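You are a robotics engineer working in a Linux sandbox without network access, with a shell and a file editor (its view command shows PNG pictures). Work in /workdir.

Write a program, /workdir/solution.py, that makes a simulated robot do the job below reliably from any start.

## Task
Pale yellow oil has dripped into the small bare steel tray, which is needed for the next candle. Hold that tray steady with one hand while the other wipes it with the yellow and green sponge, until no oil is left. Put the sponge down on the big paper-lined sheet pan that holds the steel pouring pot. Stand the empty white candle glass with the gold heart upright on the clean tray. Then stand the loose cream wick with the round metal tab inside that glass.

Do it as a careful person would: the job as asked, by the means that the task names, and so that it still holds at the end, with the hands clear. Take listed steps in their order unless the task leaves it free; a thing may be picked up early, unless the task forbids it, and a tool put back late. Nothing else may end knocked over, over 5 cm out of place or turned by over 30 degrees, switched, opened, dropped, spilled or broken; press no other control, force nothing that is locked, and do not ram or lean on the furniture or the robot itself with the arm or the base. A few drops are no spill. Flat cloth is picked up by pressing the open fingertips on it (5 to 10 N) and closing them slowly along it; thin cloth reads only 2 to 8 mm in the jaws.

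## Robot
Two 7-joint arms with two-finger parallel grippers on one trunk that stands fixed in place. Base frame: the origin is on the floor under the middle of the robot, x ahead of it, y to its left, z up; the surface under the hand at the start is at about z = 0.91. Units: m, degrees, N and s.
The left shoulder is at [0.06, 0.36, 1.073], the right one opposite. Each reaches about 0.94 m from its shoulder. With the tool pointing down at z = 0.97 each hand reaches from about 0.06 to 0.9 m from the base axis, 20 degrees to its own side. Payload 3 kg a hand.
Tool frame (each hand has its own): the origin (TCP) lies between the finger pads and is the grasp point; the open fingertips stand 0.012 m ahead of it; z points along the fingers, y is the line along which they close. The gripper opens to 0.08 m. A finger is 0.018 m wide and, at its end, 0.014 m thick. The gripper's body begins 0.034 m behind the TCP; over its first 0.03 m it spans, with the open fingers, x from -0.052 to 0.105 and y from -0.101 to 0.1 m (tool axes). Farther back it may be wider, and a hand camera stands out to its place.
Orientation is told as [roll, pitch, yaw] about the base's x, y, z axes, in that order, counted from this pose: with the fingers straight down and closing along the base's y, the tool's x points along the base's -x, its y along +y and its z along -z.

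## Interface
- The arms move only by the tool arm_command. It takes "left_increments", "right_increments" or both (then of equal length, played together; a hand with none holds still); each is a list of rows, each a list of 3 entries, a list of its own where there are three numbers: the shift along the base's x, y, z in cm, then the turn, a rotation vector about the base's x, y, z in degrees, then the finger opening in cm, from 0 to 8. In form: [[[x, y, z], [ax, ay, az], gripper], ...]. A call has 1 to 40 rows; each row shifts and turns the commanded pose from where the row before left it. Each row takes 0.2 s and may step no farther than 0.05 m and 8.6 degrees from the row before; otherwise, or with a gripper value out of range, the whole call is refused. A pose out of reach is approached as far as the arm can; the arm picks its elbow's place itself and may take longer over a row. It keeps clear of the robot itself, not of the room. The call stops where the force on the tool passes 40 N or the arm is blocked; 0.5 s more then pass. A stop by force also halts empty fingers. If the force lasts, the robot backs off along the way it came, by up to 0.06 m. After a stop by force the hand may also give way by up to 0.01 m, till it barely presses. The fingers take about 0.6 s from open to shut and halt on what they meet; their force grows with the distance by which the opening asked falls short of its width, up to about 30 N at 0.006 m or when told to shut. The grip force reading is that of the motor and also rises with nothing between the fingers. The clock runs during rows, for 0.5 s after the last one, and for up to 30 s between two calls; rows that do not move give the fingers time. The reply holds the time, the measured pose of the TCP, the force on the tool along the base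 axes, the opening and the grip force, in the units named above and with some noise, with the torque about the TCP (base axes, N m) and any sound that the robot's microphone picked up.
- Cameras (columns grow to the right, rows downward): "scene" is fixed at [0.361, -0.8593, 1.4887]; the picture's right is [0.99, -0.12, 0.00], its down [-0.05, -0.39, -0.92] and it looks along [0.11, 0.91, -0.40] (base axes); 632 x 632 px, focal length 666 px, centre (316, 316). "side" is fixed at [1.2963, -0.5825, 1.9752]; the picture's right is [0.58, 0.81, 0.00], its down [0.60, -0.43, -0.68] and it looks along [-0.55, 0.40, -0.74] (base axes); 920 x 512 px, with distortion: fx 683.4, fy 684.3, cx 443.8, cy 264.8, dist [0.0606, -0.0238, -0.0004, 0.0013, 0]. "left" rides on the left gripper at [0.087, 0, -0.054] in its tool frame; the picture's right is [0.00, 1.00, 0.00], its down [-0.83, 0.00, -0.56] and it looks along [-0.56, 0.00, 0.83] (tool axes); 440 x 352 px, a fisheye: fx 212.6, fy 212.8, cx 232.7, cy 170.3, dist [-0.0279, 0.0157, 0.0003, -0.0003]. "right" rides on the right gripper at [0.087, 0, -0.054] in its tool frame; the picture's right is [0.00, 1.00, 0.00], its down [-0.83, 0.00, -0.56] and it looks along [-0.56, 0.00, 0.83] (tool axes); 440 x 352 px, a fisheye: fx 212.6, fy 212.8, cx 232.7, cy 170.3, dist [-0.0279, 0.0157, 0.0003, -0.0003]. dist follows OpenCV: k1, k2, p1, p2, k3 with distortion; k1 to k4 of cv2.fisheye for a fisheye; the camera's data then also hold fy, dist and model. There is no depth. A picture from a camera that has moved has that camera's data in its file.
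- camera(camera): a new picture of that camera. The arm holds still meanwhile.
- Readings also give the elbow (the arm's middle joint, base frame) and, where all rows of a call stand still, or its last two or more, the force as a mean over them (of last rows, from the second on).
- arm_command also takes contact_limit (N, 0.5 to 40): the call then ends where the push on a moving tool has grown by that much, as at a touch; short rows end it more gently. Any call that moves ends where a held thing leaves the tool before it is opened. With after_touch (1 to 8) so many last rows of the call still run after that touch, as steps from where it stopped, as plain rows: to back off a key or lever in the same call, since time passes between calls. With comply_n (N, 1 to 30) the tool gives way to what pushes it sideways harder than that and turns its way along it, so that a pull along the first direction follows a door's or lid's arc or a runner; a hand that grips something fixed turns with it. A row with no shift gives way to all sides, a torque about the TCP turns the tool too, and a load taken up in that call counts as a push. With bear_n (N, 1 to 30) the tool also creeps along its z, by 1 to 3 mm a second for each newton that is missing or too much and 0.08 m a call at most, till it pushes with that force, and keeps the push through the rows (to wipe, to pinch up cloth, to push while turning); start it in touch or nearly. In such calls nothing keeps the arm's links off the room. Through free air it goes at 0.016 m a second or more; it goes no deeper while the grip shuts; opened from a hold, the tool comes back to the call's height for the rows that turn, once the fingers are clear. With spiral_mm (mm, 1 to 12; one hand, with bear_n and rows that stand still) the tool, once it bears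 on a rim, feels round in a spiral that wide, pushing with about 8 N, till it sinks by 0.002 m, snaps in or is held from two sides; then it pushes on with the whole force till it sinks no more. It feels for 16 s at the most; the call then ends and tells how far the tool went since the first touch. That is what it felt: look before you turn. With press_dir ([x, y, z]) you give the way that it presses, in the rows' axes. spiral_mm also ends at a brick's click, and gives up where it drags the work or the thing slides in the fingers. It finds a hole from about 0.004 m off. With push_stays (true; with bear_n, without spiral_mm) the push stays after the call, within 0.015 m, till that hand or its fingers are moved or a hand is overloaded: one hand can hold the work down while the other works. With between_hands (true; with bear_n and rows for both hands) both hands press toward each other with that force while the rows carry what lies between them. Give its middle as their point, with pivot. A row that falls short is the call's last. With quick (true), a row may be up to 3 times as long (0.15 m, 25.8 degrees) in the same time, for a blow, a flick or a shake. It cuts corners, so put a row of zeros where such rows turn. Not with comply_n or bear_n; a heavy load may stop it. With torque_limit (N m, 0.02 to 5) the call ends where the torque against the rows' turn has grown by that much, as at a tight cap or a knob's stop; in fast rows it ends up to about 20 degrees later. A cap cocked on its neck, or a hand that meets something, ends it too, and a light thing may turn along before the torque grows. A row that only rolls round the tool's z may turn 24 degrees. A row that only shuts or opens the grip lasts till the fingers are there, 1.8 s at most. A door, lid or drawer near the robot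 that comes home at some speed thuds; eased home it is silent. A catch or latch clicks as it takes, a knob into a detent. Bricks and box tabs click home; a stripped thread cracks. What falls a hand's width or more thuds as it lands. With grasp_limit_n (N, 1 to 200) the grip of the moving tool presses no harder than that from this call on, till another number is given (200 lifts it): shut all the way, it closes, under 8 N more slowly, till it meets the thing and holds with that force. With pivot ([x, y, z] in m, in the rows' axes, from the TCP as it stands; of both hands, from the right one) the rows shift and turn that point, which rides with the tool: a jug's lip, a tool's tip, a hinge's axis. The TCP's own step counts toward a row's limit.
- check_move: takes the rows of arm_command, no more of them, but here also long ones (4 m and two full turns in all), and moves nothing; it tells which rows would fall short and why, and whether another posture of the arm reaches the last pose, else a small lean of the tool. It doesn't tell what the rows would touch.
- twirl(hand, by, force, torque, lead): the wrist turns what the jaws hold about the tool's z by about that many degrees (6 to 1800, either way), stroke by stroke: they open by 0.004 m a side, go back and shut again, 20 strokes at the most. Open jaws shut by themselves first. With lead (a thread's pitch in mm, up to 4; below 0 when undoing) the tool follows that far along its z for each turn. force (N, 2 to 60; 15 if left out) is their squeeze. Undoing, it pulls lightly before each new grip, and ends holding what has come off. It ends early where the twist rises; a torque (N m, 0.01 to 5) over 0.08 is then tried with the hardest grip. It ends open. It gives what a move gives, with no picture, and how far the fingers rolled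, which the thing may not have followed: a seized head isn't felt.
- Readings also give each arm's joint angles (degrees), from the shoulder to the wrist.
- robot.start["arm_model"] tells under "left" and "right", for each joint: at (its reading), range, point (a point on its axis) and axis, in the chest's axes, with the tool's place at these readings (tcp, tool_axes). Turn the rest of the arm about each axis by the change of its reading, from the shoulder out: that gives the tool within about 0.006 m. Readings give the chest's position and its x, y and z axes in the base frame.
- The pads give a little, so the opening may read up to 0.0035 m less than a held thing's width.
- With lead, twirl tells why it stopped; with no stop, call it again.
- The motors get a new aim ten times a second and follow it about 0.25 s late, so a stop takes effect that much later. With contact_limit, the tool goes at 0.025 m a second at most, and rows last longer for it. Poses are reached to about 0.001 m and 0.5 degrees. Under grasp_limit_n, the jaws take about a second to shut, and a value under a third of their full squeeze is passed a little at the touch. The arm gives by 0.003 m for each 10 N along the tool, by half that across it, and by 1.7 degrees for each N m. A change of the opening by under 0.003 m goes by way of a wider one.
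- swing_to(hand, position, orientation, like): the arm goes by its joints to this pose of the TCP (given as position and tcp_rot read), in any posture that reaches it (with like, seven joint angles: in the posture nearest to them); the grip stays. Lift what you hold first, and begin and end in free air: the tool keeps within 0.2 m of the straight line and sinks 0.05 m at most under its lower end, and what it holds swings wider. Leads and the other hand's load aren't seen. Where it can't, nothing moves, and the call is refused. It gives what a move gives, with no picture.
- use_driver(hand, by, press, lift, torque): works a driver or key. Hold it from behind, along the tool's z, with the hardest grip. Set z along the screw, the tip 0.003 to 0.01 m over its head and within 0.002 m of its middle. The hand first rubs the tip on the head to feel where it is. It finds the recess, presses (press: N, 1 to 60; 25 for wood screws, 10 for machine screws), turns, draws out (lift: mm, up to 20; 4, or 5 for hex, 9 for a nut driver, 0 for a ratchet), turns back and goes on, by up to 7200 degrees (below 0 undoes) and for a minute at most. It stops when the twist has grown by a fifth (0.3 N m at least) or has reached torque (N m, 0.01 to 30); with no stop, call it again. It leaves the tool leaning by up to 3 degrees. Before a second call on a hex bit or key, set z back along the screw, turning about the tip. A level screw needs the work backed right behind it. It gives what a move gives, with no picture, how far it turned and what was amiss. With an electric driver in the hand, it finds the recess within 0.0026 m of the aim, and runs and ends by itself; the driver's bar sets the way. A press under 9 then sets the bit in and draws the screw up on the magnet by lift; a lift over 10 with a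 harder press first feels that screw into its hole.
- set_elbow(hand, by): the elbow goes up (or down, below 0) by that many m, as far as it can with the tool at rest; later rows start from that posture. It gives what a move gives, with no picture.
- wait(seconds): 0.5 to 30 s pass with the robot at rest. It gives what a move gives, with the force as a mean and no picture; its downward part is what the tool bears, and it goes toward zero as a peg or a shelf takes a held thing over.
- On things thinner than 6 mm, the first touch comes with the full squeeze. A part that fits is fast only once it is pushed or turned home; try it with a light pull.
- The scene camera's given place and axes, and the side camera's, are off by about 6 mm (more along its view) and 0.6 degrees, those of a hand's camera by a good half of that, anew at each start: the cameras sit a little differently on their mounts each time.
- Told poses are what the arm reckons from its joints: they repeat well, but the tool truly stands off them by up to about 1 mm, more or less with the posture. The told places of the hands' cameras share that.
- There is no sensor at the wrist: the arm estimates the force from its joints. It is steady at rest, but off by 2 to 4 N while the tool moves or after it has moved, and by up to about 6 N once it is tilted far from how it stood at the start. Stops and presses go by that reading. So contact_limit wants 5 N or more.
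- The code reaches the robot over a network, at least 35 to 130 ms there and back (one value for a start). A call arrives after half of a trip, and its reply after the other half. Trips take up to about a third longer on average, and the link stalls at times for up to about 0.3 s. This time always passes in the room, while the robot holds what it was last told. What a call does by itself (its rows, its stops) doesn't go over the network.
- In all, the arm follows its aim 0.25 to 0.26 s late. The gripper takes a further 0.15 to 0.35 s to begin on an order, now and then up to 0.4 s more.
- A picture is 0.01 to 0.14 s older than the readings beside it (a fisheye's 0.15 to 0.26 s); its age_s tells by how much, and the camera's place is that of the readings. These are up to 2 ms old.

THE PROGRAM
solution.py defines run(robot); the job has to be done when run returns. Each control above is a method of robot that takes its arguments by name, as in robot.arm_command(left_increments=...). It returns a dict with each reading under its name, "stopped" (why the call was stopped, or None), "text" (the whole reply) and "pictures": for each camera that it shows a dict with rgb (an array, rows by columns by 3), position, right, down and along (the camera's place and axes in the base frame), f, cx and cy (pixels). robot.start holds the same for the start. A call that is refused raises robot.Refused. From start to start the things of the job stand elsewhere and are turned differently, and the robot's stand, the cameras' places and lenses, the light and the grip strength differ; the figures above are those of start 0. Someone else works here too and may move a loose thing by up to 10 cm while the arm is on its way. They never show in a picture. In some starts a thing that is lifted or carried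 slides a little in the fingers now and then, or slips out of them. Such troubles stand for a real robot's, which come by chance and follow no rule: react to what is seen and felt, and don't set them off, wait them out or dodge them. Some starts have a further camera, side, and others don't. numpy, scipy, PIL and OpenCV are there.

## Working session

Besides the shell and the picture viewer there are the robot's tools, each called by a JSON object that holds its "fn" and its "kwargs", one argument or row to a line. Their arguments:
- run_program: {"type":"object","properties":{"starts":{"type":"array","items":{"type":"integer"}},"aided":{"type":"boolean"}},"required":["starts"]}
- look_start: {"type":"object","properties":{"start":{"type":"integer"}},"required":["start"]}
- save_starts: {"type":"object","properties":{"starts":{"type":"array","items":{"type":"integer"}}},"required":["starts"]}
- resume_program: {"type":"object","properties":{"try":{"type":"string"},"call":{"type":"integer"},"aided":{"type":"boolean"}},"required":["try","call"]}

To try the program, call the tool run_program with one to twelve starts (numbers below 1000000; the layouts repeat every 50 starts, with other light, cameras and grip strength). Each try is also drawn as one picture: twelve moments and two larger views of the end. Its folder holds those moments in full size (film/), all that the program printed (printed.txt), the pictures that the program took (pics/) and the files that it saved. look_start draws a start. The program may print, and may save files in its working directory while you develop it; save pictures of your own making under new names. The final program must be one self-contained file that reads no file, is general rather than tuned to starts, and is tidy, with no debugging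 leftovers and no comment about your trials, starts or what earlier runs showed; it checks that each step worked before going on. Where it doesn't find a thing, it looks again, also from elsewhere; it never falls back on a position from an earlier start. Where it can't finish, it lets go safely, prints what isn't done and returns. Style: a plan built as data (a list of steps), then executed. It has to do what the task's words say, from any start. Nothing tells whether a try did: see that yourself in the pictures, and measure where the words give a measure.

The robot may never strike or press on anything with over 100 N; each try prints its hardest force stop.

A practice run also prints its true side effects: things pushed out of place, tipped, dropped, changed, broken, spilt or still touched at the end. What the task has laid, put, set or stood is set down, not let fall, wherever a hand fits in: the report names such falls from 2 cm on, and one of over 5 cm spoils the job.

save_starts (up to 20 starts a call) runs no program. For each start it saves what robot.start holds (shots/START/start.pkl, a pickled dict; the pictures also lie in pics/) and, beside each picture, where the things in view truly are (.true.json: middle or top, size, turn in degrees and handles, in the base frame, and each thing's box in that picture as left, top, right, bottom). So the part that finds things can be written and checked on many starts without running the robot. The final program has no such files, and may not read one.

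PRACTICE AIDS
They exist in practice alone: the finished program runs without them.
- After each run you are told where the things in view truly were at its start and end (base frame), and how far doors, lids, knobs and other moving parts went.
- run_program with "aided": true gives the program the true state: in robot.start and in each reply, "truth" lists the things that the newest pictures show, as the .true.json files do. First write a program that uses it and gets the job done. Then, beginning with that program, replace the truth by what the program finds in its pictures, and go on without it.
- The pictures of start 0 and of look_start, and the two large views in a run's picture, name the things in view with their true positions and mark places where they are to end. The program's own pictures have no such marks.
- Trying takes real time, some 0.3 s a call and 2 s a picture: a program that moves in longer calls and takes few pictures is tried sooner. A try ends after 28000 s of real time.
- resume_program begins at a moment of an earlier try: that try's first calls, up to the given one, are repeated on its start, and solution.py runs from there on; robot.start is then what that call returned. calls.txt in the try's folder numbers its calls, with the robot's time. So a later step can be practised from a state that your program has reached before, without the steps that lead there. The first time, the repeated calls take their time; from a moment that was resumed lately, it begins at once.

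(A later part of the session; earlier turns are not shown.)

{"fn": "run_program", "kwargs": {
  "starts": [9,1,4,5,6,8],
  "aided": true
}}

```text
start 9: the program ran to its end; ended at 129 s after 82 calls; force stops 0; side effects: none; picture: runs/015_start9/film.png
truly, at the start (base frame, m): sponge middle [0.426, -0.095, 0.926]; drip tray middle [0.538, 0.128, 0.915], turned -5.0 degrees; front sheet pan top [0.835, -0.074, 0.912], turned -91.0 degrees; candle glass middle [0.816, -0.009, 0.956], turned -91.0 degrees; drip tray top [0.538, 0.131, 0.912], turned -5.0 degrees; tabbed wick middle [0.849, -0.077, 0.918], turned -91.0 degrees; curled label strip middle [0.732, 0.031, 0.927], turned -91.0 degrees; candle glass middle [0.818, 0.093, 0.956], turned -91.0 degrees; kitchen scale tare button middle [0.694, 0.465, 0.929], slid to -0.0 (shut 0.0, open 0.002); stirring stick middle [0.84, -0.244, 0.914], turned -3.0 degrees; pouring pot middle [0.919, 0.03, 0.972], turned 89.0 degrees; kitchen scale middle [0.78, 0.52, 0.919], turned -90.0 degrees; stirring stick middle [0.838, -0.193, 0.914], turned -2.0 degrees
truly, at the end (base frame, m): sponge middle [0.747, -0.145, 0.929]; drip tray middle [0.538, 0.128, 0.915], turned -5.0 degrees; front sheet pan top [0.835, -0.074, 0.912], turned -91.0 degrees; candle glass middle [0.537, 0.123, 0.957], turned -77.0 degrees; drip tray top [0.539, 0.131, 0.912], turned -5.0 degrees; tabbed wick middle [0.539, 0.124, 1.005], turned 60.0 degrees; kitchen scale tare button middle [0.694, 0.465, 0.929], slid to -0.0 (shut 0.0, open 0.002); tool drawer middle [0.587, -0.48, 0.829], slid to 0.0 (shut 0.0, open 0.3)
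truly, parts that move: kitchen scale tare button slides from 0 (shut) to 2 (open) mm: -0 at the start, -0 to -0 on the way, -0 at the end; label drawer slides from 0 (shut) to 300 (open) mm: 0 at the start, 0 to 0 on the way, 0 at the end; tool drawer slides from 0 (shut) to 300 (open) mm: 0 at the start, 0 to 0 on the way, 0 at the end; thermometer key slides from 0 (shut) to 2 (open) mm: -0 at the start, -0 to -0 on the way, -0 at the end
[0.0, -0.0, 1.0] x[0.43, 0.9, 0.0] mid[0.5426, 0.1291, 1.1006] 0.427 fit  in tab[0.54, 0.127, 1.0251] z[-0.0, 0.0, 1.0] x[0.43, 0.9, 0.0] mid[0.5416, 0.1307, 1.1006] T[([0.543, 0.131, 1.104], 1)]
  > find_glass [18] [0.5374, 0.1207] fit [0.85, -0.45] 
    116.5 l n5 [0.5408, 0.1277, 1.0811] [-27.0, -0.0, 10.0] e0.3 F [-1.2, -0.1, 0.7] w 0.0017 21.9 q [44, -2, -15, 120, -12, 62, 8]   
  > refit_wick [19] tab[0.5397, 0.119, 0.9453] z[-0.01, -0.01, 1.0] x[0.44, 0.9, 0.01] mid[0.541, 0.122, 1.0209] 0.488 fit  in tab[0.5374, 0.1208, 0.9461] z[-0.0, -0.0, 1.0] x[0.45, 0.89, 0.0] mid[0.5391, 0.1242, 1.0216] T[([0.541, 0.124, 1.025], 1)]
  > find_glass [19] [0.5381, 0.1215] fit [0.87, -0.25] 
    119.0 l n8 [0.5416, 0.1282, 1.0599] [-27.0, -0.0, 10.0] e8.9 F [-0.1, 0.9, 0.9] w 0.0017 21.7 q [43, -1, -15, 122, -11, 59, 8] ['contact_limit'] stopped in row 8 (left hand): touch, as far along as the tool got 
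    119.8 l n1 [0.5416, 0.1281, 1.0599] [-27.0, -0.0, 10.0] e1.0 F [-0.1, 0.6, -0.1] w 0.0017 22.5 q [43, -1, -15, 122, -11, 59, 8]   
    121.1 l n0 [0.5416, 0.1281, 1.0599] [-27.0, -0.0, 10.0] e0.0 F [0.1, 0.4, 0.1] w 0.0053 0.1 q [43, -1, -15, 122, -11, 59, 8]   
    122.1 l n0 [0.5416, 0.1281, 1.0599] [-27.0, -0.0, 10.0] e0.0 F [0.1, 0.4, 0.1] w 0.0123 0.1 q [43, -1, -15, 122, -11, 59, 8]   
    123.3 l n0 [0.5416, 0.1281, 1.0599] [-27.0, -0.0, 10.0] e0.0 F [0.2, 0.3, -0.1] w 0.0454 0.0 q [43, -1, -15, 122, -11, 59, 8]   
    125.5 l n4 [0.5374, 0.1209, 1.1097] [-27.0, -0.0, 10.0] e0.6 F [0.5, -0.2, -0.1] w 0.0454 0.0 q [43, -3, -13, 117, -11, 67, 8]   
== check_wick_in_glass t=125.5 sp[0.747, -0.145, 0.929] y0.945 t tr[0.538, 0.128, 0.915] y-5.0 t0 gl[0.537, 0.123, 0.957] y-77.0 t0 wi[0.539, 0.124, 1.005] y60.0 t0 gl[0.818, 0.093, 0.956] y-91.0 t0
  > refit_wick [20] tab[0.5369, 0.119, 0.9277] z[-0.03, 0.02, 1.0] x[0.51, 0.86, 0.0] mid[0.5368, 0.1236, 1.0032] 0.482 fit  in tab[0.5381, 0.121, 0.928] z[-0.0, -0.0, 1.0] x[0.44, 0.9, 0.0] mid[0.5399, 0.1245, 1.0035] T[([0.539, 0.124, 1.005], 0)]
== clear_hands t=125.5 sp[0.747, -0.145, 0.929] y0.945 t tr[0.538, 0.128, 0.915] y-5.0 t0 gl[0.537, 0.123, 0.957] y-77.0 t0 wi[0.539, 0.124, 1.005] y60.0 t0 gl[0.818, 0.093, 0.956] y-91.0 t0
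    129.1 l n12 [0.38, 0.5004, 1.2205] [-45.0, 0.0, -0.0] e0.6 F [0.6, 0.5, 0.6] w 0.0454 0.0 q [30, -49, -34, 130, -25, 93, -40]   
    129.1 r n1 [0.3798, -0.5002, 1.2201] [45.0, -0.0, -0.0] e0.3 F [0.6, 1.9, 2.0] w 0.0297 0.0 q [3, -40, -18, 131, -11, 87, -55]   
Done.
END t 129.1

start 1: the program ran to its end; ended at 22 s after 16 calls; force stops 0; side effects: sponge is still touched; picture: runs/015_start1/film.png
truly, at the start (base frame, m): sponge middle [0.569, -0.128, 0.926]; drip tray middle [0.52, 0.13, 0.915], turned -90.0 degrees; front sheet pan top [0.835, -0.074, 0.912], turned -91.0 degrees; candle glass middle [0.816, -0.009, 0.956], turned -91.0 degrees; drip tray top [0.523, 0.13, 0.912], turned -90.0 degrees; tabbed wick middle [0.849, -0.077, 0.918], turned -91.0 degrees; kitchen scale tare button middle [0.694, 0.465, 0.929], slid to -0.0 (shut 0.0, open 0.002); stirring stick middle [0.838, -0.193, 0.914], turned -2.0 degrees; stirring stick middle [0.84, -0.244, 0.914], turned -3.0 degrees; curled label strip middle [0.732, 0.031, 0.927], turned -91.0 degrees; label drawer middle [0.587, 0.28, 0.829], slid to 0.0 (shut 0.0, open 0.3); sheet pan middle [0.835, -0.074, 0.923], turned -91.0 degrees; parchment liner middle [0.843, -0.074, 0.914], its own corners [[0.69, 0.137, 0.913], [0.685, -0.281, 0.913], [0.989, -0.263, 0.932], [0.993, 0.111, 0.93]], 100% lying open; candle glass middle [0.818, 0.093, 0.956], turned -91.0 degrees; beaker middle [0.934, -0.186, 0.947], turned 95.0 degrees; beaker middle [0.938, -0.243, 0.947], turned 95.0 degrees
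truly, at the end (base frame, m): sponge middle [0.568, -0.123, 0.972]; drip tray middle [0.52, 0.13, 0.915], turned -90.0 degrees; front sheet pan top [0.835, -0.074, 0.912], turned -91.0 degrees; candle glass middle [0.816, -0.009, 0.956], turned -91.0 degrees; drip tray top [0.523, 0.13, 0.912], turned -90.0 degrees; tabbed wick middle [0.849, -0.077, 0.918], turned -91.0 degrees; curled label strip middle [0.732, 0.031, 0.927], turned -91.0 degrees; sheet pan middle [0.835, -0.074, 0.923], turned -91.0 degrees; stirring stick middle [0.838, -0.193, 0.914], turned -2.0 degrees; parchment liner middle [0.843, -0.074, 0.914], its own corners [[0.69, 0.137, 0.913], [0.685, -0.281, 0.913], [0.989, -0.263, 0.932], [0.993, 0.111, 0.93]], 100% lying open; stirring stick middle [0.84, -0.244, 0.914], turned -3.0 degrees; candle glass middle [0.818, 0.093, 0.956], turned -91.0 degrees; beaker middle [0.934, -0.186, 0.947], turned 95.0 degrees; pouring pot middle [0.919, 0.03, 0.972], turned 89.0 degrees; beaker middle [0.938, -0.243, 0.947], turned 95.0 degrees; tool drawer middle [0.587, -0.48, 0.829], slid to 0.0 (shut 0.0, open 0.3)
truly, parts that move: kitchen scale tare button slides from 0 (shut) to 2 (open) mm: -0 at the start, -0 to -0 on the way, -0 at the end; label drawer slides from 0 (shut) to 300 (open) mm: 0 at the start, 0 to 0 on the way, 0 at the end; tool drawer slides from 0 (shut) to 300 (open) mm: 0 at the start, 0 to 0 on the way, 0 at the end
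999, 1.2195] [-45.0, 0.0, 0.0] e0.5 F [1.9, -0.1, -0.8] w 0.08 0.0 q [5, -40, -20, 131, -13, 87, -54]   
  > find_sponge [4] [0.5732, -0.1253, 175.3752] fit 0.82 
      7.5 r n2 [0.5731, -0.1253, 0.9634] [-5.0, -18.0, 0.0] e0.4 F [-1.0, -1.1, 0.6] w 0.08 0.1 q [17, 5, 7, 133, -21, 26, 47]   
      9.5 r n7 [0.573, -0.1255, 0.9368] [-5.0, -18.0, -0.0] e0.4 F [0.4, 0.1, 0.4] w 0.08 0.1 q [18, 9, 6, 133, -25, 23, 51] ['contact_limit']  
     11.1 r n0 [0.5729, -0.1253, 0.9379] [-5.0, -18.0, -0.0] e1.1 F [-0.3, -0.2, 0.4] w 0.0552 1.6 q [18, 8, 6, 133, -25, 23, 50]  stopped in row 2 (right hand): the held thing left the tool; the commanded pose is now the measured one 
     12.6 r n0 [0.5729, -0.1254, 0.9375] [-5.0, -18.0, -0.0] e0.4 F [-0.4, -0.1, 1.2] w 0.0796 0.1 q [18, 9, 6, 133, -25, 23, 50]   
wipe the oil out of the tray: the right hand didn't close on the sponge
     14.4 r n6 [0.5729, -0.1253, 1.0405] [-5.0, -18.0, -0.0] e0.5 F [-0.4, -0.3, -1.0] w 0.0796 0.0 q [18, -1, 8, 129, -15, 37, 41]   
== take_sponge t=14.4 sp[0.569, -0.126, 0.926] y0.942 t tr[0.52, 0.13, 0.915] y-90.0 t0 gl[0.816, -0.009, 0.956] y-91.0 t0 wi[0.849, -0.077, 0.918] y-91.0 t93 gl[0.818, 0.093, 0.956] y-91.0 t0
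     15.4 r n1 [0.5735, -0.1253, 1.0369] [-5.0, -18.0, 0.0] e0.3 F [-1.4, -0.4, -0.4] w 0.0796 0.0 q [17, -1, 8, 130, -14, 36, 41]   
     15.4 l n1 [0.3797, 0.5004, 1.2204] [-45.0, 0.0, 0.0] e0.6 F [1.5, 0.0, -0.8] w 0.08 0.1 q [5, -40, -20, 131, -13, 87, -54]   
  > find_sponge [5] [0.5729, -0.1222, 174.8535] fit 0.82 
     16.5 r n2 [0.5727, -0.1217, 0.9634] [-5.0, -18.0, -0.0] e0.6 F [-1.4, -1.5, -0.1] w 0.0796 0.0 q [18, 6, 7, 132, -22, 27, 49]   
     18.5 r n7 [0.5733, -0.1226, 0.9367] [-5.0, -18.0, 0.0] e0.7 F [-1.2, -1.9, 0.0] w 0.0796 0.1 q [18, 9, 6, 133, -24, 23, 51] ['contact_limit']  
     20.1 r n0 [0.5731, -0.1221, 0.9376] [-5.0, -18.0, 0.0] e1.0 F [0.2, -1.4, 2.6] w 0.0348 9.0 q [18, 9, 6, 133, -24, 23, 51]   
     21.9 r n2 [0.5724, -0.1229, 0.9857] [-5.0, -18.0, -0.0] e1.6 F [0.0, -1.0, 1.1] w 0.0432 5.4 q [17, 3, 8, 132, -20, 29, 46]  stopped in row 2 (right hand): the held thing left the tool; the commanded pose is now the measured one 
wipe the oil out of the tray: a move was stopped: stopped in row 2 (right hand): the held thing left the tool; the commanded pose is now the measured one
Not done: wipe the oil out of the tray; put the sponge down on the sheet pan; stand the glass on the tray; stand the wick in the glass; take the hands away
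END t 21.9

start 4: the program ran to its end; ended at 133 s after 88 calls; force stops 0; side effects: none; picture: runs/015_start4/film.png
truly, at the start (base frame, m): sponge middle [0.465, -0.134, 0.926]; drip tray middle [0.415, 0.118, 0.915], turned -122.0 degrees; front sheet pan top [0.735, -0.074, 0.912], turned -91.0 degrees; candle glass middle [0.716, -0.009, 0.956], turned -91.0 degrees; drip tray top [0.418, 0.116, 0.912], turned -122.0 degrees; tabbed wick middle [0.749, -0.077, 0.918], turned -91.0 degrees; candle glass middle [0.718, 0.093, 0.956], turned -91.0 degrees; curled label strip middle [0.632, 0.031, 0.927], turned -91.0 degrees; kitchen scale tare button middle [0.594, 0.465, 0.929], slid to -0.0 (shut 0.0, open 0.002); pouring pot middle [0.819, 0.03, 0.972], turned 89.0 degrees; stirring stick middle [0.738, -0.193, 0.914], turned -2.0 degrees; stirring stick middle [0.74, -0.244, 0.914], turned -3.0 degrees; sheet pan middle [0.735, -0.074, 0.923], turned -91.0 degrees; parchment liner middle [0.743, -0.074, 0.914], its own corners [[0.59, 0.137, 0.913], [0.585, -0.281, 0.913], [0.889, -0.263, 0.932], [0.893, 0.111, 0.93]], 100% lying open; beaker middle [0.834, -0.186, 0.947], turned 95.0 degrees; beaker middle [0.838, -0.243, 0.947], turned 95.0 degrees
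truly, at the end (base frame, m): sponge middle [0.654, -0.146, 0.929]; drip tray middle [0.415, 0.118, 0.915], turned -122.0 degrees; front sheet pan top [0.735, -0.074, 0.912], turned -91.0 degrees; candle glass middle [0.417, 0.125, 0.957], turned -64.0 degrees; drip tray top [0.418, 0.116, 0.912], turned -122.0 degrees; tabbed wick middle [0.412, 0.121, 1.005], turned 57.0 degrees; kitchen scale tare button middle [0.594, 0.465, 0.929], slid to -0.0 (shut 0.0, open 0.002); fig candle middle [0.63, -0.61, 0.954], turned -90.0 degrees; tool drawer middle [0.487, -0.48, 0.829], slid to 0.0 (shut 0.0, open 0.3); probe thermometer middle [0.6, 0.76, 0.917], turned -90.0 degrees; kitchen scale middle [0.68, 0.52, 0.919], turned -90.0 degrees; pine candle middle [0.65, -0.73, 0.954], turned -90.0 degrees
truly, parts that move: kitchen scale tare button slides from 0 (shut) to 2 (open) mm: -0 at the start, -0 to -0 on the way, -0 at the end; label drawer slides from 0 (shut) to 300 (open) mm: 0 at the start, 0 to 0 on the way, 0 at the end; thermometer key slides from 0 (shut) to 2 (open) mm: -0 at the start, -0 to -0 on the way, -0 at the end; tool drawer slides from 0 (shut) to 300 (open) mm: 0 at the start, 0 to 0 on the way, 0 at the end
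64] z[-0.01, -0.02, 1.0] x[0.57, 0.82, 0.02] mid[0.4135, 0.123, 1.1019] 0.476 fit  in tab[0.4124, 0.1242, 1.0251] z[0.01, -0.0, 1.0] x[0.55, 0.83, -0.0] mid[0.4154, 0.1275, 1.1006] T[([0.416, 0.128, 1.106], 1)]
  > find_glass [21] [0.4158, 0.1195] fit [0.84, -0.61] 
    120.2 l n5 [0.42, 0.1264, 1.0811] [-34.0, -0.0, 9.0] e0.5 F [0.3, -0.2, 1.1] w 0.0016 21.3 q [33, -20, 3, 139, -9, 62, 6]   
  > refit_wick [22] tab[0.4149, 0.1125, 0.9436] z[-0.02, 0.02, 1.0] x[0.59, 0.81, -0.0] mid[0.4155, 0.117, 1.019] 0.499 fit  in tab[0.417, 0.1199, 0.9461] z[-0.01, -0.0, 1.0] x[0.58, 0.82, 0.01] mid[0.4184, 0.1231, 1.0216] T[([0.418, 0.122, 1.027], 2)]
  > find_glass [22] [0.4163, 0.1193] fit [0.84, -0.62] 
    122.7 l n8 [0.4202, 0.1254, 1.0585] [-34.0, 1.0, 9.0] e7.6 F [0.5, -0.6, 1.1] w 0.0016 21.9 q [33, -18, 3, 140, -9, 59, 6] ['contact_limit'] stopped in row 8 (left hand): touch, as far along as the tool got 
    123.5 l n1 [0.4202, 0.1256, 1.0595] [-34.0, 1.0, 9.0] e0.2 F [0.4, -0.4, -0.2] w 0.0016 20.8 q [33, -18, 3, 140, -9, 60, 6]   
    124.8 l n0 [0.4203, 0.1256, 1.0595] [-34.0, 2.0, 9.0] e0.1 F [0.1, -1.0, -0.3] w 0.0055 0.1 q [33, -18, 2, 140, -8, 60, 6]   
    126.1 l n0 [0.4203, 0.1256, 1.0595] [-34.0, 2.0, 9.0] e0.0 F [0.2, -0.8, -0.4] w 0.0125 0.0 q [33, -18, 2, 140, -8, 60, 6]   
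    127.3 l n0 [0.4203, 0.1256, 1.0595] [-34.0, 2.0, 9.0] e0.0 F [0.2, -0.7, -0.4] w 0.0445 0.0 q [33, -18, 2, 140, -8, 60, 6]   
    129.5 l n4 [0.4169, 0.1189, 1.1093] [-34.0, 2.0, 9.0] e0.5 F [-0.7, 0.3, 0.5] w 0.0445 0.1 q [33, -20, 3, 134, -7, 68, 5]   
== check_wick_in_glass t=129.5 sp[0.654, -0.146, 0.929] y0.945 t tr[0.415, 0.118, 0.915] y-122.0 t0 gl[0.417, 0.125, 0.957] y-64.0 t0 wi[0.412, 0.121, 1.005] y57.0 t0 gl[0.718, 0.093, 0.956] y-91.0 t0
  > refit_wick [23] tab[0.4074, 0.1135, 0.9266] z[-0.0, 0.01, 1.0] x[0.38, 0.93, -0.0] mid[0.4089, 0.1176, 1.0021] 0.486 fit  in tab[0.4159, 0.118, 0.928] z[-0.0, 0.01, 1.0] x[0.59, 0.81, -0.0] mid[0.418, 0.1219, 1.0035] T[([0.412, 0.121, 1.005], 0)]
== clear_hands t=129.5 sp[0.654, -0.146, 0.929] y0.945 t tr[0.415, 0.118, 0.915] y-122.0 t0 gl[0.417, 0.125, 0.957] y-64.0 t0 wi[0.412, 0.121, 1.005] y57.0 t0 gl[0.718, 0.093, 0.956] y-91.0 t0
    132.7 l n11 [0.3799, 0.4998, 1.2196] [-45.0, -0.0, 0.0] e0.5 F [0.2, -1.8, 0.0] w 0.0445 0.1 q [22, -46, -30, 131, -21, 90, -45]   
    132.7 r n1 [0.3799, -0.4998, 1.2202] [45.0, 0.0, 0.0] e0.3 F [-0.9, 2.4, -0.9] w 0.0305 0.0 q [-15, -37, -6, 131, -3, 86, -64]   
Done.
END t 132.7

start 5: the program ran to its end; ended at 201 s after 128 calls; force stops 0; side effects: none; picture: runs/015_start5/film.png
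truly, at the start (base frame, m): sponge middle [0.402, -0.112, 0.926]; drip tray middle [0.47, 0.13, 0.915], turned -90.0 degrees; front sheet pan top [0.785, -0.074, 0.912], turned -91.0 degrees; candle glass middle [0.766, -0.009, 0.956], turned -91.0 degrees; drip tray top [0.473, 0.13, 0.912], turned -90.0 degrees; tabbed wick middle [0.799, -0.077, 0.918], turned -91.0 degrees; stirring stick middle [0.79, -0.244, 0.914], turned -3.0 degrees; stirring stick middle [0.788, -0.193, 0.914], turned -2.0 degrees; sheet pan middle [0.785, -0.074, 0.923], turned -91.0 degrees; beaker middle [0.888, -0.243, 0.947], turned 95.0 degrees; beaker middle [0.884, -0.186, 0.947], turned 95.0 degrees; parchment liner middle [0.793, -0.074, 0.914], its own corners [[0.64, 0.137, 0.913], [0.635, -0.281, 0.913], [0.939, -0.263, 0.932], [0.943, 0.111, 0.93]], 100% lying open; curled label strip middle [0.682, 0.031, 0.927], turned -91.0 degrees; candle glass middle [0.768, 0.093, 0.956], turned -91.0 degrees; kitchen scale tare button middle [0.644, 0.465, 0.929], slid to -0.0 (shut 0.0, open 0.002)
truly, at the end (base frame, m): sponge middle [0.7, -0.141, 0.929]; drip tray middle [0.47, 0.13, 0.915], turned -90.0 degrees; front sheet pan top [0.785, -0.074, 0.912], turned -91.0 degrees; candle glass middle [0.472, 0.124, 0.957], turned -70.0 degrees; drip tray top [0.473, 0.13, 0.912], turned -90.0 degrees; tabbed wick middle [0.474, 0.145, 0.994], turned 15.0 degrees; kitchen scale tare button middle [0.644, 0.465, 0.929], slid to -0.0 (shut 0.0, open 0.002); curled label strip middle [0.682, 0.031, 0.927], turned -91.0 degrees; thermometer key middle [0.65, 0.662, 0.924], slid to -0.0 (shut 0.0, open 0.002); stirring stick middle [0.788, -0.193, 0.914], turned -2.0 degrees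; stirring stick middle [0.79, -0.243, 0.914], turned -3.0 degrees; tool drawer middle [0.537, -0.48, 0.829], slid to 0.0 (shut 0.0, open 0.3); probe thermometer middle [0.65, 0.76, 0.917], turned -90.0 degrees
truly, parts that move: kitchen scale tare button slides from 0 (shut) to 2 (open) mm: -0 at the start, -0 to -0 on the way, -0 at the end; label drawer slides from 0 (shut) to 300 (open) mm: 0 at the start, 0 to 0 on the way, 0 at the end; thermometer key slides from 0 (shut) to 2 (open) mm: -0 at the start, -0 to -0 on the way, -0 at the end; tool drawer slides from 0 (shut) to 300 (open) mm: 0 at the start, 0 to 0 on the way, 0 at the end
k [34] None fit [0.46, 0.45, 0.44, 0.41, 0.33, 0.26] 
    159.9 r n6 [0.42, -0.2003, 1.1498] [10.0, 5.0, 0.0] e0.4 F [-0.1, -0.1, 0.0] w 0.0238 0.0 q [32, -27, -7, 133, -2, 78, 16]   
  > find_lying_wick [35] tab[0.6016, 0.433, 0.9215] z[-0.5, -0.86, -0.05] x[0.86, -0.5, 0.0] mid[0.5671, 0.3658, 0.9176] fit [0.63, 0.58, 0.58, 0.57, 0.56, 0.56] 
    166.9 r n29 [0.469, 0.2238, 1.0362] [252.0, -12.0, -0.0] e2.2 F [-0.2, 0.0, -0.8] w 0.0238 0.3 q [54, 42, 2, 58, -4, 90, -195]   
  > find_lying_wick [36] None fit [0.28, 0.28, 0.25, 0.18, 0.17, 0.14] 
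    174.2 r n31 [0.46, 0.2312, 1.1499] [10.0, 5.0, 0.0] e1.0 F [-1.5, -1.6, -0.5] w 0.0238 0.1 q [70, 39, -29, 52, 21, 95, 38]   
  > find_lying_wick [37] None fit [0.55, 0.55, 0.53, 0.52, 0.52, 0.4] 
    176.7 r n6 [0.6186, 0.0821, 1.1505] [10.0, 5.0, 0.0] e1.2 F [-0.1, -1.3, -0.6] w 0.0238 0.0 q [53, 40, -30, 50, 20, 97, 20]   
  > find_lying_wick [38] tab[0.4659, 0.2668, 0.9215] z[-0.14, -0.99, -0.05] x[0.99, -0.14, 0.0] mid[0.4591, 0.1916, 0.9176] fit [0.56, 0.56, 0.55, 0.52, 0.51, 0.43] 
    183.9 r n30 [0.4691, 0.2242, 1.0364] [255.0, -12.0, -0.0] e0.7 F [-1.4, -1.8, -0.8] w 0.0238 0.1 q [55, 42, 1, 58, -4, 90, -198]   
  > find_lying_wick [39] None fit [0.28, 0.22, 0.2, 0.18, 0.16, 0.14] 
    191.3 r n32 [0.4472, 0.2234, 1.1486] [10.0, 5.0, 0.0] e2.3 F [-0.6, -0.3, -2.9] w 0.0238 0.1 q [74, 34, -30, 61, 19, 92, 38]   
  > find_lying_wick [40] None fit [0.47, 0.46, 0.44, 0.43, 0.39, 0.38] 
    193.5 r n4 [0.4204, 0.0993, 1.1498] [10.0, 5.0, 0.0] e0.8 F [-2.3, -1.1, -0.6] w 0.0238 0.1 q [81, 7, -32, 98, 7, 79, 36]   
  > find_lying_wick [41] None fit [0.4, 0.37, 0.36, 0.35, 0.34, 0.31] 
    195.9 r n5 [0.6182, 0.0838, 1.1498] [10.0, 5.0, -0.0] e0.9 F [-0.2, -0.4, -1.7] w 0.0238 0.1 q [54, 41, -33, 49, 22, 98, 20]   
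  > find_lying_wick [42] None fit [0.54, 0.5, 0.46, 0.41, 0.41, 0.35] 
    198.5 r n6 [0.6403, -0.1504, 1.1498] [10.0, 5.0, 0.0] e0.5 F [-0.1, -1.2, -0.5] w 0.0238 0.1 q [55, 17, -42, 87, 12, 84, 2]   
  > find_lying_wick [43] None fit [0.44, 0.43, 0.42, 0.42, 0.41, 0.4] 
    200.9 r n6 [0.4199, -0.2003, 1.15] [10.0, 5.0, -0.0] e0.3 F [-0.7, -1.5, -0.9] w 0.0238 0.0 q [60, -31, -30, 132, -13, 80, 27]   
  > find_lying_wick [44] tab[0.5941, 0.4463, 0.9215] z[-0.45, -0.89, -0.05] x[0.89, -0.45, 0.0] mid[0.5635, 0.3773, 0.9176] fit [0.67, 0.65, 0.63, 0.6, 0.6, 0.57] 
stand the wick in the glass: the wick doesn't stay in one place
Not done: stand the wick in the glass; take the hands away
END t 200.9

start 6: the program ran to its end; ended at 133 s after 82 calls; force stops 0; side effects: none; picture: runs/015_start6/film.png
truly, at the start (base frame, m): sponge middle [0.403, -0.249, 0.926]; drip tray middle [0.423, 0.095, 0.915], turned 157.0 degrees; front sheet pan top [0.735, -0.124, 0.912], turned -91.0 degrees; candle glass middle [0.716, -0.059, 0.956], turned -91.0 degrees; drip tray top [0.422, 0.092, 0.912], turned 157.0 degrees; tabbed wick middle [0.749, -0.127, 0.918], turned -91.0 degrees; curled label strip middle [0.632, -0.019, 0.927], turned -91.0 degrees; candle glass middle [0.718, 0.043, 0.956], turned -91.0 degrees
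truly, at the end (base frame, m): sponge middle [0.651, -0.191, 0.929]; drip tray middle [0.423, 0.095, 0.915], turned 157.0 degrees; front sheet pan top [0.735, -0.124, 0.912], turned -91.0 degrees; candle glass middle [0.423, 0.091, 0.957], turned -70.0 degrees; drip tray top [0.422, 0.092, 0.912], turned 157.0 degrees; tabbed wick middle [0.422, 0.093, 1.005], turned 59.0 degrees; kitchen scale tare button middle [0.594, 0.415, 0.929], slid to -0.0 (shut 0.0, open 0.002); thermometer key middle [0.6, 0.612, 0.924], slid to -0.0 (shut 0.0, open 0.002); probe thermometer middle [0.6, 0.71, 0.917], turned -90.0 degrees; fig candle middle [0.63, -0.66, 0.954], turned -90.0 degrees; tool drawer middle [0.487, -0.53, 0.829], slid to 0.0 (shut 0.0, open 0.3); kitchen scale middle [0.68, 0.47, 0.919], turned -90.0 degrees
truly, parts that move: label drawer slides from 0 (shut) to 300 (open) mm: 0 at the start, 0 to 0 on the way, 0 at the end; tool drawer slides from 0 (shut) to 300 (open) mm: 0 at the start, 0 to 0 on the way, 0 at the end; kitchen scale tare button slides from 0 (shut) to 2 (open) mm: -0 at the start, -0 to -0 on the way, -0 at the end; thermometer key slides from 0 (shut) to 2 (open) mm: -0 at the start, -0 to -0 on the way, -0 at the end
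23] z[-0.03, 0.02, 1.0] x[0.63, 0.77, 0.0] mid[0.4257, 0.0979, 1.0985] 0.475 fit  in tab[0.423, 0.0961, 1.025] z[-0.0, 0.0, 1.0] x[0.58, 0.81, -0.0] mid[0.4253, 0.0995, 1.1005] T[([0.422, 0.1, 1.109], 1)]
  > find_glass [18] [0.4268, 0.0885] fit [0.82, -0.62] 
    120.1 l n5 [0.4324, 0.0949, 1.0814] [-37.0, 2.0, 10.0] e0.7 F [0.2, -0.6, -0.7] w 0.0015 39.1 q [19, -15, 18, 133, -5, 63, 3]   
  > refit_wick [19] tab[0.4262, 0.0878, 0.9444] z[0.01, -0.0, 1.0] x[0.59, 0.8, -0.0] mid[0.429, 0.091, 1.0199] 0.545 fit  in tab[0.4275, 0.0886, 0.9464] z[-0.0, 0.0, 1.0] x[0.64, 0.77, 0.0] mid[0.4299, 0.0918, 1.0219] T[([0.426, 0.093, 1.031], 2)]
  > find_glass [19] [0.4255, 0.0895] fit [0.77, -0.69] 
    122.9 l n8 [0.4303, 0.0959, 1.0551] [-37.0, 2.0, 10.0] e4.1 F [0.5, -0.8, 1.2] w 0.0015 39.5 q [19, -14, 18, 136, -6, 59, 4] ['contact_limit'] stopped in row 8 (left hand): touch, as far along as the tool got 
    123.7 l n1 [0.4304, 0.0955, 1.0564] [-37.0, 2.0, 10.0] e0.5 F [0.5, -0.8, 0.5] w 0.0015 38.8 q [19, -14, 18, 136, -6, 59, 4]   
    125.0 l n0 [0.4304, 0.0955, 1.0564] [-37.0, 2.0, 10.0] e0.0 F [0.0, -0.1, 0.9] w 0.0051 0.0 q [19, -14, 18, 136, -6, 59, 4]   
    126.1 l n0 [0.4304, 0.0955, 1.0564] [-37.0, 2.0, 10.0] e0.0 F [-0.5, 0.1, 1.1] w 0.0123 0.2 q [19, -14, 18, 136, -6, 59, 4]   
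    127.1 l n0 [0.4304, 0.0955, 1.0564] [-37.0, 2.0, 10.0] e0.0 F [0.1, 0.1, 0.9] w 0.0453 0.1 q [19, -14, 18, 136, -6, 59, 4]   
    129.3 l n4 [0.426, 0.0878, 1.1047] [-37.0, 2.0, 10.0] e1.0 F [0.4, -1.2, 0.1] w 0.0453 0.1 q [20, -16, 18, 131, -5, 67, 3]   
== check_wick_in_glass t=129.3 sp[0.651, -0.191, 0.929] y0.945 t tr[0.423, 0.095, 0.915] y157.0 t0 gl[0.423, 0.091, 0.957] y-70.0 t0 wi[0.422, 0.093, 1.005] y59.0 t0 gl[0.718, 0.043, 0.956] y-91.0 t0
  > refit_wick [20] tab[0.4208, 0.0892, 0.9262] z[-0.02, 0.01, 1.0] x[0.55, 0.83, 0.01] mid[0.4216, 0.093, 1.0017] 0.527 fit  in tab[0.4249, 0.0891, 0.928] z[0.01, -0.0, 1.0] x[0.59, 0.8, -0.0] mid[0.4277, 0.0923, 1.0035] T[([0.422, 0.093, 1.005], 0)]
== clear_hands t=129.3 sp[0.651, -0.191, 0.929] y0.945 t tr[0.423, 0.095, 0.915] y157.0 t0 gl[0.423, 0.091, 0.957] y-70.0 t0 wi[0.422, 0.093, 1.005] y59.0 t0 gl[0.718, 0.043, 0.956] y-91.0 t0
    132.8 l n12 [0.3799, 0.5005, 1.2207] [-45.0, 0.0, 0.0] e0.9 F [0.4, -1.7, -0.2] w 0.0453 0.0 q [8, -41, -22, 131, -14, 88, -53]   
    132.8 r n1 [0.3797, -0.4996, 1.2196] [45.0, -0.0, 0.0] e0.6 F [-1.1, -1.9, -0.5] w 0.0297 0.0 q [-7, -38, -11, 131, -6, 86, -61]   
Done.
END t 132.8

start 8: the program ran to its end; ended at 133 s after 89 calls; force stops 0; side effects: wick a1 is still touched; picture: runs/015_start8/film.png
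truly, at the start (base frame, m): sponge middle [0.538, -0.232, 0.926]; drip tray middle [0.462, 0.078, 0.915], turned -108.0 degrees; front sheet pan top [0.785, -0.124, 0.912], turned -91.0 degrees; candle glass middle [0.766, -0.059, 0.956], turned -91.0 degrees; drip tray top [0.465, 0.077, 0.912], turned -108.0 degrees; tabbed wick middle [0.799, -0.127, 0.918], turned -91.0 degrees; candle glass middle [0.768, 0.043, 0.956], turned -91.0 degrees; curled label strip middle [0.682, -0.019, 0.927], turned -91.0 degrees; pouring pot middle [0.869, -0.02, 0.972], turned 89.0 degrees; kitchen scale tare button middle [0.644, 0.415, 0.929], slid to -0.0 (shut 0.0, open 0.002); stirring stick middle [0.79, -0.294, 0.914], turned -3.0 degrees; stirring stick middle [0.788, -0.243, 0.914], turned -2.0 degrees; sheet pan middle [0.785, -0.124, 0.923], turned -91.0 degrees; parchment liner middle [0.793, -0.124, 0.914], its own corners [[0.64, 0.087, 0.913], [0.635, -0.331, 0.913], [0.939, -0.313, 0.932], [0.943, 0.061, 0.93]], 100% lying open
truly, at the end (base frame, m): sponge middle [0.694, -0.199, 0.929]; drip tray middle [0.462, 0.078, 0.915], turned -108.0 degrees; front sheet pan top [0.785, -0.124, 0.912], turned -91.0 degrees; candle glass middle [0.466, 0.08, 0.957], turned -73.0 degrees; drip tray top [0.465, 0.077, 0.912], turned -108.0 degrees; tabbed wick middle [0.378, 0.484, 1.161], turned 73.0 degrees; curled label strip middle [0.682, -0.019, 0.928], turned -91.0 degrees; candle glass middle [0.768, 0.043, 0.956], turned -91.0 degrees; pouring pot middle [0.869, -0.02, 0.972], turned 89.0 degrees; sheet pan middle [0.785, -0.124, 0.923], turned -91.0 degrees; parchment liner middle [0.794, -0.124, 0.914], its own corners [[0.64, 0.087, 0.913], [0.635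, -0.331, 0.913], [0.939, -0.313, 0.932], [0.943, 0.061, 0.93]], 100% lying open; kitchen scale tare button middle [0.644, 0.415, 0.929], slid to -0.0 (shut 0.0, open 0.002); stirring stick middle [0.788, -0.243, 0.914], turned -2.0 degrees; thermometer key middle [0.65, 0.612, 0.924], slid to -0.0 (shut 0.0, open 0.002); kitchen scale middle [0.73, 0.47, 0.919], turned -90.0 degrees; probe thermometer middle [0.65, 0.71, 0.917], turned -90.0 degrees
truly, parts that move: kitchen scale tare button slides from 0 (shut) to 2 (open) mm: -0 at the start, -0 to -0 on the way, -0 at the end; label drawer slides from 0 (shut) to 300 (open) mm: 0 at the start, 0 to 0 on the way, 0 at the end; tool drawer slides from 0 (shut) to 300 (open) mm: 0 at the start, 0 to 0 on the way, 0 at the end; thermometer key slides from 0 (shut) to 2 (open) mm: -0 at the start, -0 to -0 on the way, -0 at the end
0.35, 0.31, 0.19, 0.19] 
    116.9 r n9 [0.4196, 0.0998, 1.15] [10.0, 5.0, -0.0] e0.4 F [-1.4, 0.2, -0.5] w 0.0246 0.0 q [-7, 13, 64, 97, -9, 80, 48]   
    116.9 l n1 [0.3806, 0.4995, 1.2193] [-45.0, -0.0, 0.0] e1.0 F [0.4, -1.0, 1.4] w 0.0016 34.7 q [7, -41, -21, 131, -13, 87, -54]   
  > find_lying_wick [22] None fit [0.4, 0.29, 0.27, 0.27, 0.26, 0.23] 
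    119.4 r n5 [0.619, 0.0834, 1.1493] [10.0, 5.0, 0.0] e0.8 F [-1.5, 1.3, -1.2] w 0.0246 0.0 q [14, 44, 46, 49, -27, 98, 39]   
    119.4 l n1 [0.3795, 0.5003, 1.2202] [-45.0, -0.0, 0.0] e0.6 F [-0.1, 0.1, 0.3] w 0.0016 34.8 q [6, -41, -21, 131, -13, 87, -53]   
  > find_lying_wick [23] None fit [0.43, 0.4, 0.39, 0.39, 0.37, 0.36] 
    122.2 r n7 [0.4595, -0.1206, 1.0909] [50.0, 5.0, 0.0] e1.3 F [0.7, 1.2, -1.3] w 0.0246 0.1 q [-29, -22, 55, 127, 17, 71, -33]   
    122.2 l n1 [0.3801, 0.4994, 1.22] [-45.0, -0.0, 0.0] e0.6 F [-1.8, 0.1, 0.4] w 0.0016 35.1 q [6, -41, -21, 131, -13, 87, -53]   
  > find_lying_wick [24] None fit [0.5, 0.5, 0.5, 0.48, 0.41, 0.29] 
    124.3 r n3 [0.4196, -0.1997, 1.0898] [50.0, 5.0, -0.0] e0.5 F [-1.0, 1.9, -1.0] w 0.0246 0.0 q [-24, -35, 42, 139, 21, 72, -44]   
    124.3 l n1 [0.3802, 0.4996, 1.22] [-45.0, -0.0, 0.0] e0.4 F [-1.5, 0.3, 1.5] w 0.0016 34.8 q [6, -41, -21, 131, -13, 87, -54]   
  > find_lying_wick [25] None fit [0.49, 0.47, 0.4, 0.38, 0.33, 0.28] 
    126.8 r n6 [0.641, -0.1501, 1.0898] [50.0, 5.0, 0.0] e1.0 F [1.1, 0.6, -1.5] w 0.0246 0.1 q [-26, 22, 56, 95, -21, 77, -16]   
    126.8 l n1 [0.3804, 0.501, 1.2203] [-45.0, 0.0, -0.0] e1.1 F [-0.1, 0.5, 1.6] w 0.0016 35.0 q [6, -41, -21, 131, -13, 88, -53]   
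  > find_lying_wick [26] None fit [0.26, 0.17, 0.15, 0.15, 0.14, 0.13] 
    130.2 r n9 [0.4191, 0.1003, 1.0894] [50.0, 5.0, 0.0] e1.1 F [-0.1, 0.9, 0.2] w 0.0246 0.0 q [-6, 17, 65, 103, -16, 74, 13]   
    130.2 l n1 [0.3793, 0.4999, 1.2203] [-45.0, 0.0, -0.0] e0.8 F [0.1, 0.7, 2.3] w 0.0016 35.2 q [6, -41, -21, 131, -13, 88, -53]   
  > find_lying_wick [27] None fit [0.41, 0.37, 0.34, 0.33, 0.33, 0.31] 
    132.7 r n6 [0.6354, 0.0966, 1.0894] [50.0, 5.0, 0.0] e0.7 F [-0.8, 1.4, 0.7] w 0.0246 0.2 q [17, 50, 46, 48, -34, 96, 0]   
    132.7 l n1 [0.3805, 0.4993, 1.2191] [-45.0, -0.0, -0.0] e1.2 F [0.3, -0.5, 2.3] w 0.0016 35.3 q [6, -41, -21, 131, -13, 87, -53]   
  > find_lying_wick [28] None fit [0.43, 0.43, 0.38, 0.37, 0.36, 0.35] 
stand the wick in the glass: the wick can't be seen
Not done: stand the wick in the glass; take the hands away
END t 132.7
```

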